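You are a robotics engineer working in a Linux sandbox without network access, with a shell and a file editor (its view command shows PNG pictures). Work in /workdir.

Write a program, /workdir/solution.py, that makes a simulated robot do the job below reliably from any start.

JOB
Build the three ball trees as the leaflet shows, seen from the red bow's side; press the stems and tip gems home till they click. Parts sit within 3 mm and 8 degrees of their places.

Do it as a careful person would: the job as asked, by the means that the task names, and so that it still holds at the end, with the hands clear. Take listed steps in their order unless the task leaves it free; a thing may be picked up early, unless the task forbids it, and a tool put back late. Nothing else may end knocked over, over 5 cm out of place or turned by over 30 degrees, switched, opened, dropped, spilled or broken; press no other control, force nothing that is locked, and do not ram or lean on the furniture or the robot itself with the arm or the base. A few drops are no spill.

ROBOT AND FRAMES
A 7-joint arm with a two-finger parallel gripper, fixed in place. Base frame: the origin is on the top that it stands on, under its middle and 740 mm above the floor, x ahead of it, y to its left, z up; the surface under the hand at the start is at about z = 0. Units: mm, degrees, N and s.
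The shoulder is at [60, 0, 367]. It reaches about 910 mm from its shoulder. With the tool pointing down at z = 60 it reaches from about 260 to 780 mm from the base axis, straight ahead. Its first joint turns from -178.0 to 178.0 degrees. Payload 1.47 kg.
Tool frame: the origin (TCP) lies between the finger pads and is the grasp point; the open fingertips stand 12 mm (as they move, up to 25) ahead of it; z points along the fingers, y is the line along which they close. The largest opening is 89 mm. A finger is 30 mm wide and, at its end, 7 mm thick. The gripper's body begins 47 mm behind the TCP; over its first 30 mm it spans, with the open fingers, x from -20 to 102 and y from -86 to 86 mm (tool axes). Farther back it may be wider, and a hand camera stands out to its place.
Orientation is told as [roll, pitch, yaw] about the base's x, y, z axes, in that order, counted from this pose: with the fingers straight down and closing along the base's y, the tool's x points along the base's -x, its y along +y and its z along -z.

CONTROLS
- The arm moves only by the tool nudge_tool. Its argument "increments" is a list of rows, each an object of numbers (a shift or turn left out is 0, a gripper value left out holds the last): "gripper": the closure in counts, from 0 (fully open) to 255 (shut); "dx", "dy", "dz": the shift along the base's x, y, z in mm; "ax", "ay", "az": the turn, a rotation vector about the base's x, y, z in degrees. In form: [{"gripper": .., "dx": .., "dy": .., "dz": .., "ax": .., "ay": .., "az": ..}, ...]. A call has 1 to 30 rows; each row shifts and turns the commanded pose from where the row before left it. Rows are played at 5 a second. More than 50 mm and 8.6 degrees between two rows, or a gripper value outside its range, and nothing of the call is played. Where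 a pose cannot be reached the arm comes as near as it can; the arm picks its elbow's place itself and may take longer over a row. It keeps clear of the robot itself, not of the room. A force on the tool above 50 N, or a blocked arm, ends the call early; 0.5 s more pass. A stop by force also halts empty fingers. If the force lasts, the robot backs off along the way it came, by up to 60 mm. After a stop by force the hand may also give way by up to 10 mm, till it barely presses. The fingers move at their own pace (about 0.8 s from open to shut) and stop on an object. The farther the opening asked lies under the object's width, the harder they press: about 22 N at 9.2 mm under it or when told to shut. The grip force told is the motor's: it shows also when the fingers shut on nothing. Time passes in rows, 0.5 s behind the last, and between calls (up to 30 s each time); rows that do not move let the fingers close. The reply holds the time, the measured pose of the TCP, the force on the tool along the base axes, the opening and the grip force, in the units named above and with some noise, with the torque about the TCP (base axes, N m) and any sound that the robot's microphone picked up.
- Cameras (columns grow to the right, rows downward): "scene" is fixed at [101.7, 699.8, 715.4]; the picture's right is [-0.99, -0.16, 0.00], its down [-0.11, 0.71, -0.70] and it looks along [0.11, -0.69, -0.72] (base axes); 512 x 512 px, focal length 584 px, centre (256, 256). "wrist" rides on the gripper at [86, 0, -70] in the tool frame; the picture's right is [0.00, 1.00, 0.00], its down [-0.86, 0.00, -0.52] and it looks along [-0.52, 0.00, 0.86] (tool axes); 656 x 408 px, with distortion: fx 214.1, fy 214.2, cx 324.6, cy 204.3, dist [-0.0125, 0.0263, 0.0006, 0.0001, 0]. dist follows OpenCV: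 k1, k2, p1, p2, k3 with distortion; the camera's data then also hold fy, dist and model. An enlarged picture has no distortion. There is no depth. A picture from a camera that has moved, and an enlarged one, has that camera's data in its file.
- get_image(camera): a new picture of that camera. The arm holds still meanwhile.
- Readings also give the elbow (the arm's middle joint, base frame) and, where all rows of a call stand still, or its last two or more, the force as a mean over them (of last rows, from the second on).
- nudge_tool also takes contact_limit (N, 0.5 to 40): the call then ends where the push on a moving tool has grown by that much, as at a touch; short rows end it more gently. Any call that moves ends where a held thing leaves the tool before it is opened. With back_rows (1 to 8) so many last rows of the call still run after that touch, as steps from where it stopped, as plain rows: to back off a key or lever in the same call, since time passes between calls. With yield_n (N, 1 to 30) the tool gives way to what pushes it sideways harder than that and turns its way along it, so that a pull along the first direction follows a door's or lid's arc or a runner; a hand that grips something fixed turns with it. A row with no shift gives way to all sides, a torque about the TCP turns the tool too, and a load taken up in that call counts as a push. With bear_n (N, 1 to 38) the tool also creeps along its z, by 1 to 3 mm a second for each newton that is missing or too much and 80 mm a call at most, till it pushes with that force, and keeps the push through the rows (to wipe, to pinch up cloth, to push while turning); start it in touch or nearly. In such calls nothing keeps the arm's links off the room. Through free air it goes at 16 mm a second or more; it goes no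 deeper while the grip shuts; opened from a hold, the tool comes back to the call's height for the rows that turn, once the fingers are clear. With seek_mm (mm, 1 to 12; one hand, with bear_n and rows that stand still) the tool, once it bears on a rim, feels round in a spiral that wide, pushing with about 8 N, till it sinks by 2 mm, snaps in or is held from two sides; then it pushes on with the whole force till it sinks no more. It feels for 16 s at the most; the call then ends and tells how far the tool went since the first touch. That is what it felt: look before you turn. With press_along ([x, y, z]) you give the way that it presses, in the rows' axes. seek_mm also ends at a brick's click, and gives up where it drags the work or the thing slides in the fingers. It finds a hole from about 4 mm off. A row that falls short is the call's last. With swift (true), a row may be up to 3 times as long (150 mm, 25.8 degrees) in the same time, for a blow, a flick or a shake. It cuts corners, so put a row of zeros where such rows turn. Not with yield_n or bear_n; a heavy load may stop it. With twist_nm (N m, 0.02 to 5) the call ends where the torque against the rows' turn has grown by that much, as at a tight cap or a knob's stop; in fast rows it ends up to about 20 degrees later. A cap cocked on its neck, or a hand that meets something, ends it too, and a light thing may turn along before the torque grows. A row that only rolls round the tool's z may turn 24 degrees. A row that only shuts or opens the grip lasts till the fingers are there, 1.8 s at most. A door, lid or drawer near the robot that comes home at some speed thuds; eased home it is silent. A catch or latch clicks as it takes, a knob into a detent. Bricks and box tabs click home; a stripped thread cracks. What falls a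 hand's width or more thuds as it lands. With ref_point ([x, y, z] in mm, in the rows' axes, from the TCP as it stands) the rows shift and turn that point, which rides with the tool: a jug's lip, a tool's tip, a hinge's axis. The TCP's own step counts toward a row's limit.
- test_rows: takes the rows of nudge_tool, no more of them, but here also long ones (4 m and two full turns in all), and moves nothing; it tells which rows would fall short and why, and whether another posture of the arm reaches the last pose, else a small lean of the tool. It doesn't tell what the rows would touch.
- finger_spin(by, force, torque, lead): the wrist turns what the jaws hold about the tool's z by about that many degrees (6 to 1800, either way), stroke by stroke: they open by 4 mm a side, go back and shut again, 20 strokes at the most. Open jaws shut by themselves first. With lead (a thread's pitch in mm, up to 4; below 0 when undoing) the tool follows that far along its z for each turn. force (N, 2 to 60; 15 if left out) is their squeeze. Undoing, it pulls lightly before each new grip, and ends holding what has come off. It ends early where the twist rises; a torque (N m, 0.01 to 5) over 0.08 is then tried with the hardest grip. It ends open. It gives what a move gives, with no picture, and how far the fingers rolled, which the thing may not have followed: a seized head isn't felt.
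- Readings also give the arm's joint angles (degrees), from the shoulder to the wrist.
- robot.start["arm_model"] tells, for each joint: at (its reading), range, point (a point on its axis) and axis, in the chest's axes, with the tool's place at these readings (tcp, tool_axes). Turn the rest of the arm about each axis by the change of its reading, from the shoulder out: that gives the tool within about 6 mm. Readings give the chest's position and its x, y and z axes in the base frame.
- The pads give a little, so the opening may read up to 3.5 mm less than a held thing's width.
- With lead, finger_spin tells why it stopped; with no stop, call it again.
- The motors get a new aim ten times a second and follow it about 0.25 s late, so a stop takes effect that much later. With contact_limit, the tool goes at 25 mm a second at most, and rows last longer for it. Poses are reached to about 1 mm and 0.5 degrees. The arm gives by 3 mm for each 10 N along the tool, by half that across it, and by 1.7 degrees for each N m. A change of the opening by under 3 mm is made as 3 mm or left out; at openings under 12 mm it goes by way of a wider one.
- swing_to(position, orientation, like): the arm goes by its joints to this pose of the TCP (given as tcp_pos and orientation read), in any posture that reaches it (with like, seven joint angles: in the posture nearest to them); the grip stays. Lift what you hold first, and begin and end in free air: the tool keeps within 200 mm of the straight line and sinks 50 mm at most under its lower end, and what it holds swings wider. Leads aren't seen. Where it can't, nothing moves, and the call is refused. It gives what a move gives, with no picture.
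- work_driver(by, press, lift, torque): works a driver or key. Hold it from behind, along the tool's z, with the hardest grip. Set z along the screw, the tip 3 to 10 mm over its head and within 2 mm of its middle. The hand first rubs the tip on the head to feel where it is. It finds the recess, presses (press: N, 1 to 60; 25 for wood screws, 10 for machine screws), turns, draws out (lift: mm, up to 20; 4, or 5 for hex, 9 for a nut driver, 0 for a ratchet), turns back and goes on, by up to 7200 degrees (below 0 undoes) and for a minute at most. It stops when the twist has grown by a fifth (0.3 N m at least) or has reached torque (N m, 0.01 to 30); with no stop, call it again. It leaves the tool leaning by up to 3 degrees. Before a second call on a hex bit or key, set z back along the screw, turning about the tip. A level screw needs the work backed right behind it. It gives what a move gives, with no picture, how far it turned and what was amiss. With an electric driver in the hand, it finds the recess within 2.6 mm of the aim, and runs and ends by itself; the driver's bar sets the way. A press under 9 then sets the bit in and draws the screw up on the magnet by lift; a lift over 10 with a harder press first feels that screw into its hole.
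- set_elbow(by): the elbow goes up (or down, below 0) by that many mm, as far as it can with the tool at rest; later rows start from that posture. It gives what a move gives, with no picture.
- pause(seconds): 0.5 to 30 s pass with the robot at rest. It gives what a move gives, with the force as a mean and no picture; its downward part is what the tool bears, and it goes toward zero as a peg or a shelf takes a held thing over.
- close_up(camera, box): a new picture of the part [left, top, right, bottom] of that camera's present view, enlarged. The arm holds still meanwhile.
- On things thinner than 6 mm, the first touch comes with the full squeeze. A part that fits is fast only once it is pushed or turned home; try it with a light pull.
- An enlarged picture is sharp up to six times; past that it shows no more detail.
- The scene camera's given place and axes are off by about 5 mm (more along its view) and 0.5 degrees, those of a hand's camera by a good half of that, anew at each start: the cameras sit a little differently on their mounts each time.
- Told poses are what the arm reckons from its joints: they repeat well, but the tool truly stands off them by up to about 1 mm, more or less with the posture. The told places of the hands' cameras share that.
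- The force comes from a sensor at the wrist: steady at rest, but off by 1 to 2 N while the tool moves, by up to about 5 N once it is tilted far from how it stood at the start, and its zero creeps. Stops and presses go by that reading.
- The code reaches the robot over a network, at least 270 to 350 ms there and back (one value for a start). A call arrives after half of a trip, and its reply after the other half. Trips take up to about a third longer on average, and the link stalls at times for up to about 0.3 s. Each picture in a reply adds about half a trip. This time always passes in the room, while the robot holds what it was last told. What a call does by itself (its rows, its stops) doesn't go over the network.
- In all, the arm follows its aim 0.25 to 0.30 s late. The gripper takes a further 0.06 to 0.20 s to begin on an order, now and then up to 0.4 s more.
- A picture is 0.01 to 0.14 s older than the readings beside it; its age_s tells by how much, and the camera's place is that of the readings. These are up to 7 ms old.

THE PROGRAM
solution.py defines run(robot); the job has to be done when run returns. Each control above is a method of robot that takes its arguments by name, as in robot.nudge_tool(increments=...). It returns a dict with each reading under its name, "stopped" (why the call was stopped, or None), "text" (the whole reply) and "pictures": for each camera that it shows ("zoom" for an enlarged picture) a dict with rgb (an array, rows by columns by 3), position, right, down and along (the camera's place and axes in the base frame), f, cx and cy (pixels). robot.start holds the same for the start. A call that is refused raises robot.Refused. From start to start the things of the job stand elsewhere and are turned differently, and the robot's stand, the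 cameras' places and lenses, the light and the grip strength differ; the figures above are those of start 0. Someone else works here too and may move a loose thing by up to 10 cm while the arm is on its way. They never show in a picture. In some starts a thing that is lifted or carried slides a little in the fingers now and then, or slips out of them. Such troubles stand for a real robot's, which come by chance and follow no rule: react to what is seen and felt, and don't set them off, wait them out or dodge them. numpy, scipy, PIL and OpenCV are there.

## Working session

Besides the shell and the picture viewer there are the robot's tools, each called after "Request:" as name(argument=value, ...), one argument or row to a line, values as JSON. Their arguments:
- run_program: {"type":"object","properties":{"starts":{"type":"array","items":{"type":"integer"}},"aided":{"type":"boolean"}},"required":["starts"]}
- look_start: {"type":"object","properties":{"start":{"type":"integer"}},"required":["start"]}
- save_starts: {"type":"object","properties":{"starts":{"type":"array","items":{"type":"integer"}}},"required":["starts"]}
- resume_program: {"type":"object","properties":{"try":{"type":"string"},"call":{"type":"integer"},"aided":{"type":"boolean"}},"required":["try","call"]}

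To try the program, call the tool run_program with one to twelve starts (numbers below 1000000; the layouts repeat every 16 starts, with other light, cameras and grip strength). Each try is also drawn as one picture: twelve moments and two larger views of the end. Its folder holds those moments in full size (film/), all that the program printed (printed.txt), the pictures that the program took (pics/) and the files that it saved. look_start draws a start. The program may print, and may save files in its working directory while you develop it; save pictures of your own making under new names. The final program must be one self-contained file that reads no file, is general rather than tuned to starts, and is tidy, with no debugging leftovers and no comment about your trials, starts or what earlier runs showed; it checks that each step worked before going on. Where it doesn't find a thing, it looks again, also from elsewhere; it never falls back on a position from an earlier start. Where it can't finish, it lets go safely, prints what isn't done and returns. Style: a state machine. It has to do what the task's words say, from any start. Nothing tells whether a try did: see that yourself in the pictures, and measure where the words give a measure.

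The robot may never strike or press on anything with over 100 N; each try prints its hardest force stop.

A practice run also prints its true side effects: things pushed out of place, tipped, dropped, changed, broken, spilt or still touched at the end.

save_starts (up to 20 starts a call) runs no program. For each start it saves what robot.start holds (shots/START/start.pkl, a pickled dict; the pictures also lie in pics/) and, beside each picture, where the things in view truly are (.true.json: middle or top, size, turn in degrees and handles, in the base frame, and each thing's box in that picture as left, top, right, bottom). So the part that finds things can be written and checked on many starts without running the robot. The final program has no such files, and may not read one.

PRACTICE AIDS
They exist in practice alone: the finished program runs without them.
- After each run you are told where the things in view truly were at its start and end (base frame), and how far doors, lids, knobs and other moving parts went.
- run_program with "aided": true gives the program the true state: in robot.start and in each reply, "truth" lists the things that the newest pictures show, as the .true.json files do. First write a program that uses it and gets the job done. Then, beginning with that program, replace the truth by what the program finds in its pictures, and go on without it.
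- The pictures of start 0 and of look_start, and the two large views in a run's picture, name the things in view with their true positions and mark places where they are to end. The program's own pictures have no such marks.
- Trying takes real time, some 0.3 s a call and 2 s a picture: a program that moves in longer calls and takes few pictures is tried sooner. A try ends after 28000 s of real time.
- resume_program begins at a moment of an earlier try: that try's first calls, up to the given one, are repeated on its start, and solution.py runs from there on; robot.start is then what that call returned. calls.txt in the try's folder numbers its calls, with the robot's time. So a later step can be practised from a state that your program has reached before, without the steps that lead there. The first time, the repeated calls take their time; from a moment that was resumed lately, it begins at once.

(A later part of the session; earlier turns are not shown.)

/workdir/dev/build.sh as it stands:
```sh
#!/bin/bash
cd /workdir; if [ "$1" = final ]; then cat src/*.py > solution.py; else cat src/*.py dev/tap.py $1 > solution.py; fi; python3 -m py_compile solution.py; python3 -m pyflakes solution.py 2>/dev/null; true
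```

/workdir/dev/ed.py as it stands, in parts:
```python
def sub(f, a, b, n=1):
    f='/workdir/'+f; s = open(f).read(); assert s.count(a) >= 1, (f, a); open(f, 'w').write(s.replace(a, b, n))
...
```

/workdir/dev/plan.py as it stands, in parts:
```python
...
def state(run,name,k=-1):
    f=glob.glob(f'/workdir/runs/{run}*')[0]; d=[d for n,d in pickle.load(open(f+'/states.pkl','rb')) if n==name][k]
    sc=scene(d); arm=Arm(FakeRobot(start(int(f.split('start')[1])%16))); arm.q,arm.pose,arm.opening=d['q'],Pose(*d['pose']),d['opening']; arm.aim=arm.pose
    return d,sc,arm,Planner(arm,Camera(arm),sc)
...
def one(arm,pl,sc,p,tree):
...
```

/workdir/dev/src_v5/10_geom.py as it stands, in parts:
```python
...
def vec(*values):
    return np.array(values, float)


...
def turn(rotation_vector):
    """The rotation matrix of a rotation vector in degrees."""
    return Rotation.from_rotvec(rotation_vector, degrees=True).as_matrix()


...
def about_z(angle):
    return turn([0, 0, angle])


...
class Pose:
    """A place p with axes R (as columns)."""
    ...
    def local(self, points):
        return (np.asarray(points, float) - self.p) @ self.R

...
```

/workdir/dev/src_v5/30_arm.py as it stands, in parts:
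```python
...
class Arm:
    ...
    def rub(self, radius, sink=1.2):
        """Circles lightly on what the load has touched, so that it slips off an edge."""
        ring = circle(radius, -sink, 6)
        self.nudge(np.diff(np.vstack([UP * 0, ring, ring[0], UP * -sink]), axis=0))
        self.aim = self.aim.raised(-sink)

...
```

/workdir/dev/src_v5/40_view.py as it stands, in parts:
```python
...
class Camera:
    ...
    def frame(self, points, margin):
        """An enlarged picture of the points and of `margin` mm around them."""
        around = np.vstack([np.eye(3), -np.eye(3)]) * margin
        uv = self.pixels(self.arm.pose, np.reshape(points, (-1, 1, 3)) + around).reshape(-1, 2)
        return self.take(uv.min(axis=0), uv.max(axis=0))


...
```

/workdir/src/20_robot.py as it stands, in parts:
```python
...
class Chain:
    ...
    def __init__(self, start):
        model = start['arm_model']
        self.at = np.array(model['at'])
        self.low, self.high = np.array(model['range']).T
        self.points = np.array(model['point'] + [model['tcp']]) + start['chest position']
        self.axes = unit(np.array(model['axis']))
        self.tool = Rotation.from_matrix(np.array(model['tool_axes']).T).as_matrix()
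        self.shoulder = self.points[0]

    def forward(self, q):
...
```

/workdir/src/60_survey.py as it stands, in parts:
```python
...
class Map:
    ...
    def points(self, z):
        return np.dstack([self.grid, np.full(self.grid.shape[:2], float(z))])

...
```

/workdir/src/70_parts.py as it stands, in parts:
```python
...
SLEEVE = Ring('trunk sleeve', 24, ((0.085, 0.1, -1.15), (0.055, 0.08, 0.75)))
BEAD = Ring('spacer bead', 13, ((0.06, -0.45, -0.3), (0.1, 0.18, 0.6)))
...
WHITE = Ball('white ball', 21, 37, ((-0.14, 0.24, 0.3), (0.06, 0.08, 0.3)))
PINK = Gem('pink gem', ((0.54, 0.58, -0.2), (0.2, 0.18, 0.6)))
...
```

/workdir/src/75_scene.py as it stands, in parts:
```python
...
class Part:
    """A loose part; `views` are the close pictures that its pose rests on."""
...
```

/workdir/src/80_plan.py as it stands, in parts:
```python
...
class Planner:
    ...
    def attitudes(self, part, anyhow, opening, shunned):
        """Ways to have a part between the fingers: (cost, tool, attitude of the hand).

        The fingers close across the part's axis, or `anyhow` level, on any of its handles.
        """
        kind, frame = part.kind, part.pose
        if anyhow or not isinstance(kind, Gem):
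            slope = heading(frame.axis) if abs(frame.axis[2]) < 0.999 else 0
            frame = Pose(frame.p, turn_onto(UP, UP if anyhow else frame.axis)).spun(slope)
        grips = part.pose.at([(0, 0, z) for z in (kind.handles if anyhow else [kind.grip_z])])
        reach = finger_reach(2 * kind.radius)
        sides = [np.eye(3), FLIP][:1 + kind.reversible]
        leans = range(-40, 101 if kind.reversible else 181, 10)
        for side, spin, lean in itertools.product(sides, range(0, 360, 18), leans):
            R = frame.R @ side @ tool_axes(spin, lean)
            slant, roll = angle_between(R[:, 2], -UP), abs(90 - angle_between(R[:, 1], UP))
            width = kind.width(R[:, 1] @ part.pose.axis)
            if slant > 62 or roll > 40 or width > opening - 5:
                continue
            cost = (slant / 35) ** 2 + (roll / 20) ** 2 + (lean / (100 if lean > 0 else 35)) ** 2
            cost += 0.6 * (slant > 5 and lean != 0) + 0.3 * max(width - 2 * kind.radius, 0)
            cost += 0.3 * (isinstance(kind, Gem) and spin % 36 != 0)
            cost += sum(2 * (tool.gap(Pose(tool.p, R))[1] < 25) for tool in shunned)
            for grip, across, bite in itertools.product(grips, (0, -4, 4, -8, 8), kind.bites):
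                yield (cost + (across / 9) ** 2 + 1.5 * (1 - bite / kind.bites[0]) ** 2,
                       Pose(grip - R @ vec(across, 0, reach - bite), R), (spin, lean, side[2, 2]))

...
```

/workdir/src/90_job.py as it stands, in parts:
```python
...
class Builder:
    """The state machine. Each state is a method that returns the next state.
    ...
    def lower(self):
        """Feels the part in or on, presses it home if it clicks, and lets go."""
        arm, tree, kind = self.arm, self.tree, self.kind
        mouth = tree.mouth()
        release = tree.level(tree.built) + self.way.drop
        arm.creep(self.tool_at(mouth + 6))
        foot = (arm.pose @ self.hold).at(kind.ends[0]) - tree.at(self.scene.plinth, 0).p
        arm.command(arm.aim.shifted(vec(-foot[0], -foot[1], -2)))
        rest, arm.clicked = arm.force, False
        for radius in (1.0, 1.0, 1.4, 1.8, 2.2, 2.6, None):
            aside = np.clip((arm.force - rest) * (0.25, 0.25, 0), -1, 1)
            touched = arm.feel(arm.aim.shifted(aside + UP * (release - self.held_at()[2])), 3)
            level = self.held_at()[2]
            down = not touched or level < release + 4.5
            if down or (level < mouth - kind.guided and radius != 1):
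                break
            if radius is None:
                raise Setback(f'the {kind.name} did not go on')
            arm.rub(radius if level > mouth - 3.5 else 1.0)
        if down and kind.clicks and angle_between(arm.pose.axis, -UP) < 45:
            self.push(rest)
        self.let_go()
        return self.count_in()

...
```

```bash
cd /workdir; cat > dev/lowstat.py <<'EOF'
import glob,re,collections,sys
C=collections.defaultdict(collections.Counter); ex=[]
for f in sorted(glob.glob('/workdir/runs/0[2-9]*/full.txt')):
    if int(f.split('/')[-2][:3])<int(sys.argv[1]): continue
    kind=None; seq=[]
    def flush(failed=False):
        global seq
        feels=[x for x in seq if x[0]=='feel']; rubs=[x[1] for x in seq if x[0]=='rub']
        if feels:
            where='-' if not rubs else 'mouth' if rubs[-1]<3.5 else 'shoulder' if rubs[-1]<11 else 'deep'
            C[kind][(where,'X' if failed else len(rubs))]+=1
            if failed or len(rubs)>2: ex.append((f.split('/')[-2],kind,rubs,failed))
        seq=[]
    for l in open(f):
        m=re.match(r"    low \[(.*?)\] (\S+)",l)
        if m:
            if m.group(2)!='None': seq.append((m.group(1).strip("'"),float(m.group(2))))
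        elif 'did not go on' in l: flush(True)
        elif l.startswith(('---','    [')):
            flush()
            if l.startswith('---'): kind=l.split()[2]
for k,c in C.items(): print(k,sorted(c.items(),key=str))
for e in ex: print(e)
EOF
python3 dev/lowstat.py 21;  grep -A24 'white ball did not go on' runs/026_start8021/full.txt | tail -13| cut -c1-120
```

```text
stem [(('-', 0), 67), (('deep', 'X'), 2), (('mouth', 'X'), 3), (('mouth', 1), 13), (('mouth', 4), 1), (('shoulder', 1), 6)]
sleeve [(('-', 0), 49), (('deep', 1), 3), (('deep', 2), 4), (('shoulder', 'X'), 2), (('shoulder', 1), 2), (('shoulder', 2), 1)]
ball [(('-', 0), 64), (('deep', 1), 3), (('deep', 2), 8), (('shoulder', 'X'), 1), (('shoulder', 2), 3), (('shoulder', 3), 1)]
bead [(('-', 0), 38), (('deep', 2), 1)]
gem [(('-', 0), 82), (('shoulder', 1), 1)]
('021_start12', 'stem', [0.7, 0.7, 0.7, 0.7, 0.8, 0.8], True)
('021_start12', 'stem', [1.1, 1.1, 1.2, 2.3, 3.8, 12.3], True)
('021_start12', 'stem', [1.3, 1.3, 2.5, 3.6, 11.6, 11.7], True)
('023_start40', 'stem', [-0.1, -0.1, 0.0, 0.4, 0.5, 0.8], True)
('023_start40', 'stem', [1.1, 1.2, 1.4, 1.8, 2.5, 3.0], True)
('023_start40', 'stem', [1.2, 1.3, 1.3, 2.6], False)
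('026_start10013', 'sleeve', [6.6, 6.6, 6.6, 6.6, 6.7, 6.7], True)
('026_start10013', 'sleeve', [7.0, 7.0, 7.0, 7.0, 7.0, 7.0], True)
('026_start8021', 'ball', [6.6, 6.6, 6.7, 6.7, 6.7, 6.7], True)
('026_start9003', 'ball', [8.2, 9.5, 10.5], False)
    low [] -3.9 [0.2 0.5 0. ] False False
    low ['feel'] 6.7 [0.6 0.4 0.4] True False
    low ['rub'] 6.8 [0.5 0.7 3.7] False False
    low ['feel'] 7.0 [0.5 0.3 0.3] True False
    low ['rub'] 7.6 [1.7 0.9 2.5] False False
    low ['feel'] 25.6 [ 3.2  0.  -3.1] True False
    [106 check]
  fit bears [ 1.9  -1.2   0.15] 0.89
--- white ball middle 799
    [107 inspect]
    [108 inspect]
  located [ 280.52 -139.69   27.85] 0.0 0.93 0.65
  plan (1.5, array([0.  , 0.  , 9.41]), -10, 'slant', 10, 58)
```

```bash
cd /workdir/dev; cat > t.py <<'EOF'
from plan import *
d,sc,arm,pl=state('026_start10013','prepare',4)
for r in (700,730,760,790,815):
    out=[]
    for kind,tilt,h,spin in ((SLEEVE,0,12,0),(SLEEVE,90,12,0),(SLEEVE,90,12,90),(PINK,128,11.3,30),(PINK,90,12,200),(WHITE,60,21,140),(BEAD,0,6.5,0)):
        p=Part(kind,Pose(vec(60,0,sc.table+h)+about_z(83)@vec(r,0,0),about_z(spin)@turn([0,tilt,0]))); sc.parts=[p]
        tree=sc.trees[0]; tree.built={SLEEVE:1,PINK:3,WHITE:2,BEAD:1}[kind]
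        if kind is BEAD: tree=sc.trees[2]; tree.built=3
        t0=time.time(); out.append(one(arm,pl,sc,p,tree)+f'({time.time()-t0:.0f})')
    print(r,out,flush=True)
EOF
timeout 570 python t.py
```

```text
700 ['tru/0:2.0,s10,l-10(1)', 'tru/90+:2.7,s10,l80,d9+(1)', 'tru/90+:3.0,s0,l90,d39+(1)', 'pin/128+:9.2,s14,l130++>ASIDE90:2.3,s0,l90+(11)', 'pin/90+:2.1,s0,l90+(1)', 'whi/60+:1.7,s0,l60+(1)', 'spa/0+:0.5,s0,l0(1)']
730 ['tru/0:2.1,s10,l-10(1)', 'tru/90:10.8,s18,l90,d39++(1)', 'tru/90++:3.8,s20,l70,d9+(2)', 'pin/128+:9.2,s14,l130++>ASIDE90:2.3,s0,l90+(10)', 'pin/90+:3.4,s10,l80+(1)', 'whi/60+:2.6,s10,l70+(1)', 'spa/0+:1.5,s10,l10(1)']
760 ['tru/0:2.0,s20,l-20(1)', 'tru/90:10.8,s18,l90,d39++(1)', 'tru/90++:4.1,s20,l70,d9+(2)', 'pin/128+:9.2,s14,l130++>ASIDE90:2.3,s0,l90+(9)', 'pin/90+:4.8,s40,l50+(1)', 'whi/60+:3.5,s16,l60+(1)', 'spa/0+:2.6,s20,l20(1)']
790 ['tru/0:3.3,s20,l-20+(1)', 'tru/90+:1.4,s20,l65+>ASIDE90:2.8,s10,l80,d9+(2)', 'tru/90+:4.2,s30,l60,d12+(1)', 'pin/128+:12.1,s25,l150++>ASIDE90+:2.4,s0,l90+(4)', 'pin/90+:3.0,s30,l-38+>ASIDE90:2.8,s6,l90+(2)', 'whi/60+:4.1,s26,l80+(1)', 'spa/0 NONE[156. 784.   7.](2)']
815 ['tru/0 NONE[159. 809.  13.](2)', 'tru/90+:2.1,s30,l75+>ASIDE90:2.8,s10,l80,d9+(3)', 'tru/90+:4.6,s30,l60,d12+(1)', 'pin/128 NONE[159. 809.  12.](1)', 'pin/90+:5.2,s40,l-25+>ASIDE90:2.1,s4,l90+(2)', 'whi/60+:4.7,s35,l90+(1)', 'spa/0 NONE[159. 809.   7.](2)']
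```

```bash
cd /workdir/dev; cat > /tmp/e.py <<'EOF'
import sys; sys.path.insert(0,'/workdir/dev')
from ed import *
sub('src/20_robot.py','''        self.shoulder = self.points[0]
''','''        self.shoulder, elbow, wrist, tcp = self.points[[0, 3, 5, 7]]
        self.span = np.linalg.norm(elbow - self.shoulder) + np.linalg.norm(wrist - elbow)
        self.wrist = (wrist - tcp) @ self.tool

    def overreach(self, tool):
        """How far the outstretched arm falls short of a pose, at the least."""
        x, y, z = tool.local(self.shoulder)
        aside = math.hypot(x, y) - math.hypot(*self.wrist[:2])
        return math.hypot(aside, z - self.wrist[2]) - self.span
''')
sub('src/80_plan.py','''            if slant > 62 or roll > 40 or width > opening - 5:
''','''            if slant > 62 or roll > 40 or width > opening - 5 \\
                    or self.chain.overreach(Pose(frame.p, R)) > kind.bound + 5:
''')
sub('src/90_job.py','''            arm.rub(radius if level > mouth - 3.5 else 1.0)
''','''            arm.rub(1.0 if kind.clicks and level < mouth - 3.5 else radius)
''')
EOF
python3 /tmp/e.py; sed -i 's/(700,730,760,790,815)/(760,790,815,835)/' t.py; timeout 570 python t.py; cat inj_gem.py inj_lib.py
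```

```text
760 ['tru/0:2.0,s20,l-20(1)', 'tru/90:10.8,s18,l90,d39++(1)', 'tru/90++:4.1,s20,l70,d9+(1)', 'pin/128+:9.2,s14,l130++>ASIDE90:2.3,s0,l90+(9)', 'pin/90+:4.8,s40,l50+(1)', 'whi/60+:3.5,s16,l60+(1)', 'spa/0+:2.6,s20,l20(1)']
790 ['tru/0:2.8,s20,l-20(1)', 'tru/90+:1.4,s20,l65+>ASIDE90:2.8,s10,l80,d9+(2)', 'tru/90+:4.2,s30,l60,d12+(1)', 'pin/128+:12.1,s25,l150++>ASIDE90+:2.4,s0,l90+(4)', 'pin/90+:3.0,s30,l-38+>ASIDE90:2.8,s6,l90+(2)', 'whi/60+:4.1,s26,l80+(1)', 'spa/0+:5.9,s30,l30(1)']
815 ['tru/0:3.2,s30,l-30(1)', 'tru/90:2.1,s30,l75+>ASIDE90:2.8,s10,l80,d9+(2)', 'tru/90+:4.6,s30,l60,d12+(1)', 'pin/128+:3.8,s30,l164+>ASIDE148:8.2,s38,l110++>ASIDE90++:2.0,s0,l90+(37)', 'pin/90+:3.7,s40,l-25+>ASIDE90:2.1,s4,l90+(2)', 'whi/60+:4.7,s35,l90+(1)', 'spa/0+:5.9,s30,l30(1)']
835 ['tru/0:4.7,s40,l40+(1)', 'tru/90+:3.0,s40,l85+>ASIDE90:2.8,s10,l80,d9+(2)', 'tru/90+:5.0,s50,l-40,d12+(1)', 'pin/128+:5.1,s40,l-177+>ASIDE140:8.0,s25,l120>ASIDE90:2.0,s0,l90+(25)', 'pin/90+:4.5,s40,l-50+>ASIDE79:2.7,s3,l80+(2)', 'whi/60+:2.2,s40,l86+>ASIDE87:2.0,s3,l90,d9+(2)', 'spa/0 NONE[162. 829.   7.](0)']

# dev: stems and gems only, with injected drops
import random
LEAFLET_TREES = ((SHORT, PINK), (TALL, TEAL), (MEDIUM, PURPLE))
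PATIENCE = 14
def _fall(b):
    a = b.arm; u = random.random(); p, t = a.aim.p, b.scene.plinth.p
    d = (t - p) * (1, 1, 0) * u * 0.5; step = unit(d + 1e-3) * 30
    try: a.glide(a.aim.shifted(d))
    except Setback: a.aim = a.pose
    row = dict(dx=float(step[0]), dy=float(step[1])) if u > 0.4 else {}
    b.robot.nudge_tool(increments=[dict(row, gripper=150), row, row] if row else [{'gripper': 150}])
    a.read(b.robot.nudge_tool(increments=[{'gripper': 255}])); print('DROP', (a.pose @ b.hold).p.round())
    raise Setback('injected drop')
for _k in ('pink gem', 'purple gem', 'teal gem'): INJECT[('carry', _k)] = [_fall, _fall]
def _drop(x=None, y=None, tilt=4):
    def f(b):
        a = b.arm; g = a.aim
        if x is not None: g = Pose([x, y, g.p[2]], turn([tilt, tilt, 0]) @ g.R)
        a.glide(g); b.robot.nudge_tool(increments=[{'gripper': 90}]); a.read(b.robot.nudge_tool(increments=[{'gripper': 255}]))
        raise Setback('injected drop')
    return f
```

```bash
cd /workdir; cat > dev/inj_off.py <<'EOF'

# dev: threaded parts are aimed 2 mm off
import random
_lower = Builder.lower
def _off_lower(self):
    tree, hole = self.tree, self.tree.hole
    if not self.kind.clicks: tree.hole = hole + about_z(random.uniform(0, 360)) @ vec(2.0, 0, 0)
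    try: return _lower(self)
    finally: tree.hole = hole
_off_lower.__name__ = 'lower'; Builder.lower = _off_lower
EOF
dev/build.sh dev/inj_off.py
```

```text
(no output)
```

Request:
run_program(
  starts=[13008,14003,15007,16012],
)

```text
start 13008: the program ran to its end; ended at 1211 s after 648 calls; force stops 0; side effects: none; picture: runs/027_start13008/film.png
truly, at the start (base frame, mm): tree plinth middle [309.0, -115.0, 23.0], turned -133.0 degrees; trunk sleeve middle [154.0, 224.0, 12.0], turned 91.0 degrees; drilled white ball middle [254.0, -408.0, 27.0], turned 106.0 degrees; trunk sleeve middle [179.0, 157.0, 12.0], turned 4.0 degrees; drilled silver ball middle [207.0, -343.0, 32.0], turned 24.0 degrees; spacer bead middle [330.0, -401.0, 15.0], turned -127.0 degrees; drilled white ball middle [250.0, -590.0, 19.0], turned -87.0 degrees; trunk sleeve middle [324.0, 196.0, 20.0], turned -70.0 degrees; drilled silver ball middle [415.0, -416.0, 32.0], turned 139.0 degrees; spacer bead middle [330.0, -498.0, 15.0], turned 119.0 degrees; short stem middle [233.0, 235.0, 53.0], turned -90.0 degrees; tip gem middle [163.0, 367.0, 13.0], turned 130.0 degrees; tall stem middle [318.0, 235.0, 84.0], turned -90.0 degrees; tip gem middle [301.0, 375.0, 21.0], turned -124.0 degrees; medium stem middle [403.0, 235.0, 65.0], turned -90.0 degrees; tip gem middle [414.0, 161.0, 12.0], turned -1.0 degrees
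truly, at the end (base frame, mm): tree plinth middle [309.0, -115.0, 23.0], turned -133.0 degrees; trunk sleeve middle [367.0, -56.0, 54.0], turned -112.0 degrees; drilled white ball middle [367.0, -57.0, 85.0], turned 158.0 degrees; trunk sleeve middle [255.0, -177.0, 54.0], turned 124.0 degrees; drilled silver ball middle [255.0, -176.0, 90.0], turned 37.0 degrees; spacer bead middle [311.0, -116.0, 121.0], turned -64.0 degrees; drilled white ball middle [311.0, -117.0, 146.0], turned -43.0 degrees; trunk sleeve middle [311.0, -117.0, 54.0], turned -26.0 degrees; drilled silver ball middle [310.0, -117.0, 90.0], turned 116.0 degrees; spacer bead middle [255.0, -176.0, 121.0], turned 117.0 degrees; tip gem middle [367.0, -57.0, 117.0], turned -66.0 degrees; tip gem middle [311.0, -117.0, 179.0], turned 134.0 degrees; tip gem middle [255.0, -177.0, 142.0], turned 178.0 degrees; leaflet middle [566.0, -47.0, 133.0], turned -93.0 degrees; ball board middle [311.0, -410.0, 18.0], turned -78.0 degrees
11 lines [4, 6, 5] real 690 cpu 77 MB 275

start 14003: the program ran to its end; ended at 938 s after 538 calls; force stops 0; side effects: none; picture: runs/027_start14003/film.png
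truly, at the start (base frame, mm): tree plinth middle [323.0, 31.0, 23.0], turned 54.0 degrees; trunk sleeve middle [117.0, 493.0, 12.0], turned 87.0 degrees; drilled white ball middle [337.0, -286.0, 27.0], turned 78.0 degrees; trunk sleeve middle [279.0, 460.0, 20.0], turned -154.0 degrees; drilled silver ball middle [252.0, -176.0, 32.0], turned -67.0 degrees; spacer bead middle [458.0, -306.0, 15.0], turned -178.0 degrees; drilled white ball middle [234.0, -314.0, 27.0], turned 171.0 degrees; trunk sleeve middle [433.0, 491.0, 20.0], turned 163.0 degrees; drilled silver ball middle [395.0, -183.0, 32.0], turned 177.0 degrees; spacer bead middle [376.0, -365.0, 11.0], turned 63.0 degrees; short stem middle [233.0, 385.0, 53.0], turned -90.0 degrees; tip gem middle [186.0, 407.0, 21.0], turned -100.0 degrees; tall stem middle [318.0, 385.0, 84.0], turned -90.0 degrees; tip gem middle [325.0, 465.0, 21.0], turned 21.0 degrees; medium stem middle [403.0, 385.0, 65.0], turned -90.0 degrees; tip gem middle [381.0, 528.0, 21.0], turned 54.0 degrees
truly, at the end (base frame, mm): tree plinth middle [323.0, 31.0, 23.0], turned 54.0 degrees; trunk sleeve middle [368.0, 99.0, 54.0], turned 24.0 degrees; drilled white ball middle [273.0, -35.0, 85.0], turned 100.0 degrees; trunk sleeve middle [273.0, -35.0, 54.0], turned 165.0 degrees; drilled silver ball middle [368.0, 99.0, 90.0], turned 27.0 degrees; spacer bead middle [321.0, 32.0, 121.0], turned 9.0 degrees; drilled white ball middle [320.0, 33.0, 146.0], turned -63.0 degrees; trunk sleeve middle [320.0, 33.0, 54.0], turned -6.0 degrees; drilled silver ball middle [321.0, 32.0, 90.0], turned -141.0 degrees; spacer bead middle [368.0, 100.0, 121.0], turned 160.0 degrees; tip gem middle [273.0, -34.0, 117.0], turned 61.0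 degrees; tip gem middle [321.0, 32.0, 179.0], turned -18.0 degrees; tip gem middle [368.0, 99.0, 142.0], turned 1.0 degrees; leaflet middle [554.0, 94.0, 133.0], turned -91.0 degrees; ball board middle [334.0, -262.0, 18.0], turned -82.0 degrees
6 lines [4, 6, 5] real 517 cpu 70 MB 312

start 15007: the program ran to its end; ended at 1099 s after 629 calls; force stops 0; side effects: none; picture: runs/027_start15007/film.png
truly, at the start (base frame, mm): tree plinth middle [377.0, -80.0, 23.0], turned -104.0 degrees; trunk sleeve middle [532.0, 260.0, 20.0], turned 12.0 degrees; trunk sleeve middle [511.0, 139.0, 12.0], turned -48.0 degrees; drilled silver ball middle [116.0, -215.0, 32.0], turned -136.0 degrees; spacer bead middle [286.0, -323.0, 12.0], turned -57.0 degrees; drilled white ball middle [223.0, -276.0, 27.0], turned -142.0 degrees; trunk sleeve middle [605.0, 211.0, 20.0], turned 153.0 degrees; drilled silver ball middle [94.0, -410.0, 32.0], turned -124.0 degrees; spacer bead middle [56.0, -275.0, 15.0], turned -10.0 degrees; short stem middle [543.0, 213.0, 53.0], turned -135.0 degrees; tip gem middle [537.0, 352.0, 13.0], turned -77.0 degrees; tall stem middle [603.0, 153.0, 84.0], turned -135.0 degrees; tip gem middle [711.0, 245.0, 21.0], turned 47.0 degrees; medium stem middle [663.0, 93.0, 65.0], turned -135.0 degrees; tip gem middle [630.0, 258.0, 21.0], turned 74.0 degrees; stem board middle [642.0, 192.0, 18.0], turned -135.0 degrees
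truly, at the end (base frame, mm): tree plinth middle [377.0, -80.0, 23.0], turned -104.0 degrees; drilled white ball middle [380.0, -80.0, 146.0], turned 81.0 degrees; trunk sleeve middle [360.0, -160.0, 54.0], turned 20.0 degrees; drilled silver ball middle [380.0, -82.0, 90.0], turned -90.0 degrees; spacer bead middle [380.0, -81.0, 121.0], turned -31.0 degrees; drilled white ball middle [400.0, -1.0, 85.0], turned -105.0 degrees; trunk sleeve middle [401.0, -2.0, 54.0], turned 135.0 degrees; drilled silver ball middle [360.0, -161.0, 90.0], turned -133.0 degrees; spacer bead middle [360.0, -160.0, 121.0], turned -11.0 degrees; tip gem middle [401.0, -2.0, 117.0], turned -122.0 degrees; tip gem middle [380.0, -81.0, 179.0], turned 5.0 degrees; tip gem middle [360.0, -160.0, 142.0], turned 27.0 degrees; leaflet middle [615.0, -199.0, 133.0], turned -135.0 degrees; ball board middle [133.0, -318.0, 18.0], turned -136.0 degrees
14 lines [4, 6, 5] real 597 cpu 76 MB 313

start 16012: the program ran to its end; ended at 888 s after 487 calls; force stops 0; side effects: none; picture: runs/027_start16012/film.png
truly, at the start (base frame, mm): tree plinth middle [314.0, 77.0, 23.0], turned -50.0 degrees; trunk sleeve middle [101.0, 411.0, 12.0], turned -6.0 degrees; drilled white ball middle [313.0, -236.0, 27.0], turned 71.0 degrees; trunk sleeve middle [269.0, 387.0, 20.0], turned 72.0 degrees; drilled silver ball middle [208.0, -243.0, 32.0], turned 0.0 degrees; spacer bead middle [383.0, -306.0, 15.0], turned 112.0 degrees; trunk sleeve middle [263.0, 446.0, 20.0], turned -178.0 degrees; drilled silver ball middle [320.0, -377.0, 32.0], turned -147.0 degrees; spacer bead middle [396.0, -385.0, 15.0], turned 26.0 degrees; short stem middle [233.0, 335.0, 53.0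], turned -90.0 degrees; tip gem middle [169.0, 340.0, 13.0], turned 55.0 degrees; tall stem middle [318.0, 335.0, 84.0], turned -90.0 degrees; tip gem middle [375.0, 400.0, 21.0], turned -125.0 degrees; medium stem middle [403.0, 335.0, 65.0], turned -90.0 degrees; tip gem middle [403.0, 458.0, 21.0], turned -90.0 degrees; leaflet middle [561.0, 25.0, 133.0], turned -96.0 degrees
truly, at the end (base frame, mm): tree plinth middle [315.0, 77.0, 23.0], turned -50.0 degrees; trunk sleeve middle [370.0, 16.0, 54.0], turned -104.0 degrees; drilled white ball middle [264.0, 142.0, 85.0], turned -172.0 degrees; trunk sleeve middle [317.0, 79.0, 54.0], turned 9.0 degrees; drilled silver ball middle [370.0, 16.0, 90.0], turned 74.0 degrees; spacer bead middle [317.0, 79.0, 121.0], turned 163.0 degrees; drilled white ball middle [317.0, 79.0, 146.0], turned -12.0 degrees; trunk sleeve middle [263.0, 142.0, 54.0], turned 169.0 degrees; drilled silver ball middle [318.0, 79.0, 90.0], turned -95.0 degrees; spacer bead middle [371.0, 17.0, 121.0], turned 82.0 degrees; tip gem middle [264.0, 142.0, 117.0], turned -95.0 degrees; tip gem middle [317.0, 79.0, 179.0], turned -144.0 degrees; tip gem middle [370.0, 17.0, 142.0], turned -122.0 degrees; leaflet middle [561.0, 25.0, 133.0], turned -96.0 degrees; stem board middle [318.0, 390.0, 18.0], turned -90.0 degrees
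0 lines [4, 6, 5] real 500 cpu 62 MB 271
```

```bash
cd /workdir; python3 dev/lowstat.py 27; for s in 13008 14003 15007 16012; do echo == $s; grep -v '^ \|^---\|done$' runs/027_start$s/full.txt | cut -c1-130; done
```

```text
stem [(('-', 0), 7), (('mouth', 1), 1), (('mouth', 4), 2), (('shoulder', 'X'), 3), (('shoulder', 1), 1), (('shoulder', 2), 1)]
sleeve [(('-', 0), 6), (('deep', 1), 3), (('deep', 2), 2), (('shoulder', 2), 1)]
ball [(('-', 0), 5), (('deep', 1), 3), (('deep', 2), 7), (('shoulder', 4), 1)]
bead [(('-', 0), 4), (('shoulder', 1), 2), (('shoulder', 2), 2)]
gem [(('-', 0), 11), (('mouth', 1), 1)]
('027_start13008', 'stem', [5.2, 5.3, 5.2, 5.3, 5.3, 5.3], True)
('027_start13008', 'stem', [5.0, 5.0, 5.0, 5.0, 5.0, 5.1], True)
('027_start13008', 'stem', [4.5, 4.5, 4.5, 4.5, 4.5, 4.5], True)
('027_start13008', 'ball', [7.0, 7.8, 9.0, 9.5], False)
('027_start14003', 'stem', [0.6, 0.9, 1.0, 1.8], False)
('027_start16012', 'stem', [0.6, 0.6, 1.7, 3.4], False)
== 13008
lower: the short stem did not go on
> recover 25
lower: the short stem did not go on
> recover 28
lower: the short stem did not go on
> recover 31
> set_aside 31
HEARD thud
> set_aside 65
> find_plinth 131
> press 137
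== 14003
> search 62
STOP stopped in row 5: the held thing left the tool; the commanded pose is now the measured one [325.9, 468.3, 67.7] 0.0
pick: the part has left the fingers
> recover 129
> lose 129
> search 129
== 15007
inspect: no silver ball is to be made out where one was seen
> recover 60
> search 60
pick: the silver ball has moved
> recover 66
inspect: no silver ball is to be made out where one was seen
> recover 68
> search 68
> search 78
inspect: no spacer bead is to be made out where one was seen
> recover 108
> search 108
> search 111
> search 138
== 16012
```

```bash
cd /workdir; awk '/--- short stem/{f=1} /--- medium stem/{f=0} f' runs/027_start13008/full.txt | grep -v "'rub'" | cut -c1-150 | awk '!/feel/||n++%6==0' | head -90; echo; for s in 14003 15007; do echo == $s; grep 'stock\|^> search\|^---\|^inspect\|^pick' runs/027_start$s/full.txt | sed 's/array//g' | grep -B1 -A1 'stock\|search' | cut -c1-170; done
```

```text
--- short stem left 64
  plan (1.1, array([ 0.  ,  0.  , 25.99]), 0, 'slant', 0, 28)
    [19 pick]
  fit pick [ 0.82 -0.17  0.01] 0.73
  way True (0.5, 0.0)
    [20 hover]
  hold [-1.41  0.17  7.4 ] [-0.45 -2.48 -0.01] 0.61 11.5
    [21 hover]
  fit hover [ 0.38 -0.46 -0.  ] 0.91
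  way True (0.6, 0.0)
    [22 hover]
  hold [-0.22 -0.17 -0.11] [-0.14 -0.02 -0.01] 0.62 11.5
    [23 hover]
  fit hover [0.26 0.03 0.  ] 0.94
    [24 aim]
  hold [-0.06  0.5  -0.27] [ 0.08  0.05 -0.01] 0.85 11.5
  sight True [-82.13   0.92   0.  ]
    low [] -6.1 [0.1 0.2 0.1] False False
    low [] -4.1 [0.1 0.  0.2] False False
    low ['feel'] 5.2 [0.3 0.1 0.2] True False
    low ['feel'] 5.3 [ 0.1 -0.3 -0.2] True False
lower: the short stem did not go on
> recover 25
  way True (0.6, 0.0)
    [25 hover]
  hold [ 0.26 -0.17 -0.2 ] [ 0.62 -0.03  0.02] 0.74 11.5
    [26 hover]
  fit hover [ 0.09 -0.13  0.  ] 0.92
    [27 aim]
  hold [ 0.25 -0.01 -0.36] [ 0.    0.06 -0.  ] 0.91 11.5
  sight True [-82.21   0.85  -0.  ]
    low [] -5.9 [-0.1  0.1 -0.2] False False
    low [] -4.5 [ 0.   0.2 -0.4] False False
    low ['feel'] 5.0 [-0.3 -0.7  1.4] True False
lower: the short stem did not go on
> recover 28
  way True (0.7, 0.0)
    [28 hover]
  hold [-0.09 -0.14 -0.36] [-0.67  0.1  -0.03] 0.68 11.5
    [29 hover]
  fit hover [ 0.15 -0.25  0.  ] 0.9
    [30 aim]
  hold [ 0.05  0.19 -0.28] [0.3  0.13 0.02] 0.91 11.5
  sight True [-82.24   0.78  -0.  ]
    low [] -5.9 [ 0.1 -0.2 -0.1] False False
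    low [] -3.6 [-0.1 -0.1 -0.1] False False
    low ['feel'] 4.5 [ 0.5 -0.3  0. ] True False
lower: the short stem did not go on
> recover 31
> set_aside 31
  way True (0.0, 0.0)
--- short stem left 237
    [31 inspect]
    [32 inspect]
  fit guesses [19.48 16.73  3.78] 0.74
  located [369.89 318.13  54.21] 0.0 0.74 0.74
  plan (0.5, array([ 0.  , -0.  , 25.99]), 0, 'slant', 0, 28)
    [33 pick]
  fit pick [ 0.26 -1.01  0.01] 0.83
  way True (0.5, 0.0)
    [34 hover]
  hold [-0.08  1.25  0.27] [0.28 0.31 0.  ] 0.63 12.0
    [35 hover]
  fit hover [ 0.11 -0.36 -0.  ] 0.92
    [36 aim]
  hold [-0.42  0.26 -0.08] [ 0.45 -0.01  0.  ] 0.88 12.0
  sight True [-81.21   0.68   0.  ]
    low [] -6.0 [ 0.2  0.  -0.4] False False
    low [] -3.9 [ 0.2  0.1 -0.3] False False
    low ['push'] 19.3 [-0.9  0.4  2.6] False False
    low ['push'] 19.4 [-1.5  1.6  8. ] False False
    low ['push'] 19.5 [-2.3  1.9 10.7] False False
    low ['push'] 20.3 [-3.5  1.1 13.6] False True
    low ['push'] 20.3 [0.1 1.8 2.5] False True
    [37 check]
  fit bears [-0.13  0.13 -0.11] 0.78

== 14003
  stock trunk sleeve [([279., 458.,  15.]), ([432., 488.,  15.]), ([117., 491.,  15.])]
  stock silver ball [([ 394., -184.,   35.])]
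  stock spacer bead [([ 459., -307.,   15.]), ([ 375., -364.,   15.])]
  stock white ball [([ 336., -286.,   31.]), ([ 233., -313.,   32.])]
  stock pink gem [([186., 404.,  15.])]
  stock purple gem [([381., 527.,  15.])]
  stock teal gem [([327., 464.,  15.])]
--- short stem left 63
--
--- silver ball right 445
> search 62
  stock silver ball [([ 252., -176.,   37.])]
--- silver ball right 476
--
pick: the part has left the fingers
> search 129
  stock teal gem [([325., 465.,  15.])]
--- teal gem middle 882
== 15007
  stock trunk sleeve [([606., 212.,  15.]), ([537., 263.,  15.]), ([510., 143.,  15.])]
  stock silver ball [([ 117., -214.,   33.]), ([  94., -409.,   33.])]
  stock spacer bead [([ 288., -322.,   15.]), ([ 153., -712.,   15.])]
  stock white ball [([ 224., -275.,   28.])]
  stock pink gem [([537., 353.,  15.])]
  stock purple gem [([633., 260.,  15.])]
  stock teal gem [([714., 245.,  15.])]
--- short stem left 67
--
inspect: no silver ball is to be made out where one was seen
> search 60
  stock silver ball [([  94., -409.,   33.]), ([ 116., -214.,   30.])]
--- silver ball middle 426
--
inspect: no silver ball is to be made out where one was seen
> search 68
  stock silver ball [([ 116., -214.,   30.])]
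--- silver ball middle 462
--- silver ball right 514
> search 78
  stock silver ball [([ 178., -362.,   35.])]
--- silver ball right 544
--
inspect: no spacer bead is to be made out where one was seen
> search 108
  stock spacer bead []
--- spacer bead right 697
> search 111
  stock spacer bead [([  57., -274.,   15.])]
--- spacer bead right 729
--
--- white ball middle 840
> search 138
  stock white ball [([-126., -208.,   20.])]
--- white ball middle 874
```

```bash
cd /workdir; cat dev/show.py
```

```text
from lib import *
import sys
V=runlog(sys.argv[1]); ims=[]
for a in sys.argv[4:]:
    for i,v in enumerate(V):
        if a==str(i) or a==v.tag:
            im=draw(v,[(v.kind.shape,v.tool@v.hold)]) if v.hold else bgr(v); cv2.putText(im,f'{i} {v.tag}',(4,22),0,.8,(0,255,255),2); ims.append(im)
mont(ims,int(sys.argv[2]),int(sys.argv[3]))
```

```bash
cd /workdir/dev; timeout 200 python show.py 027_start13008 3 520 19 20 22 24 27 30 34 36
```

```text
(no output)
```

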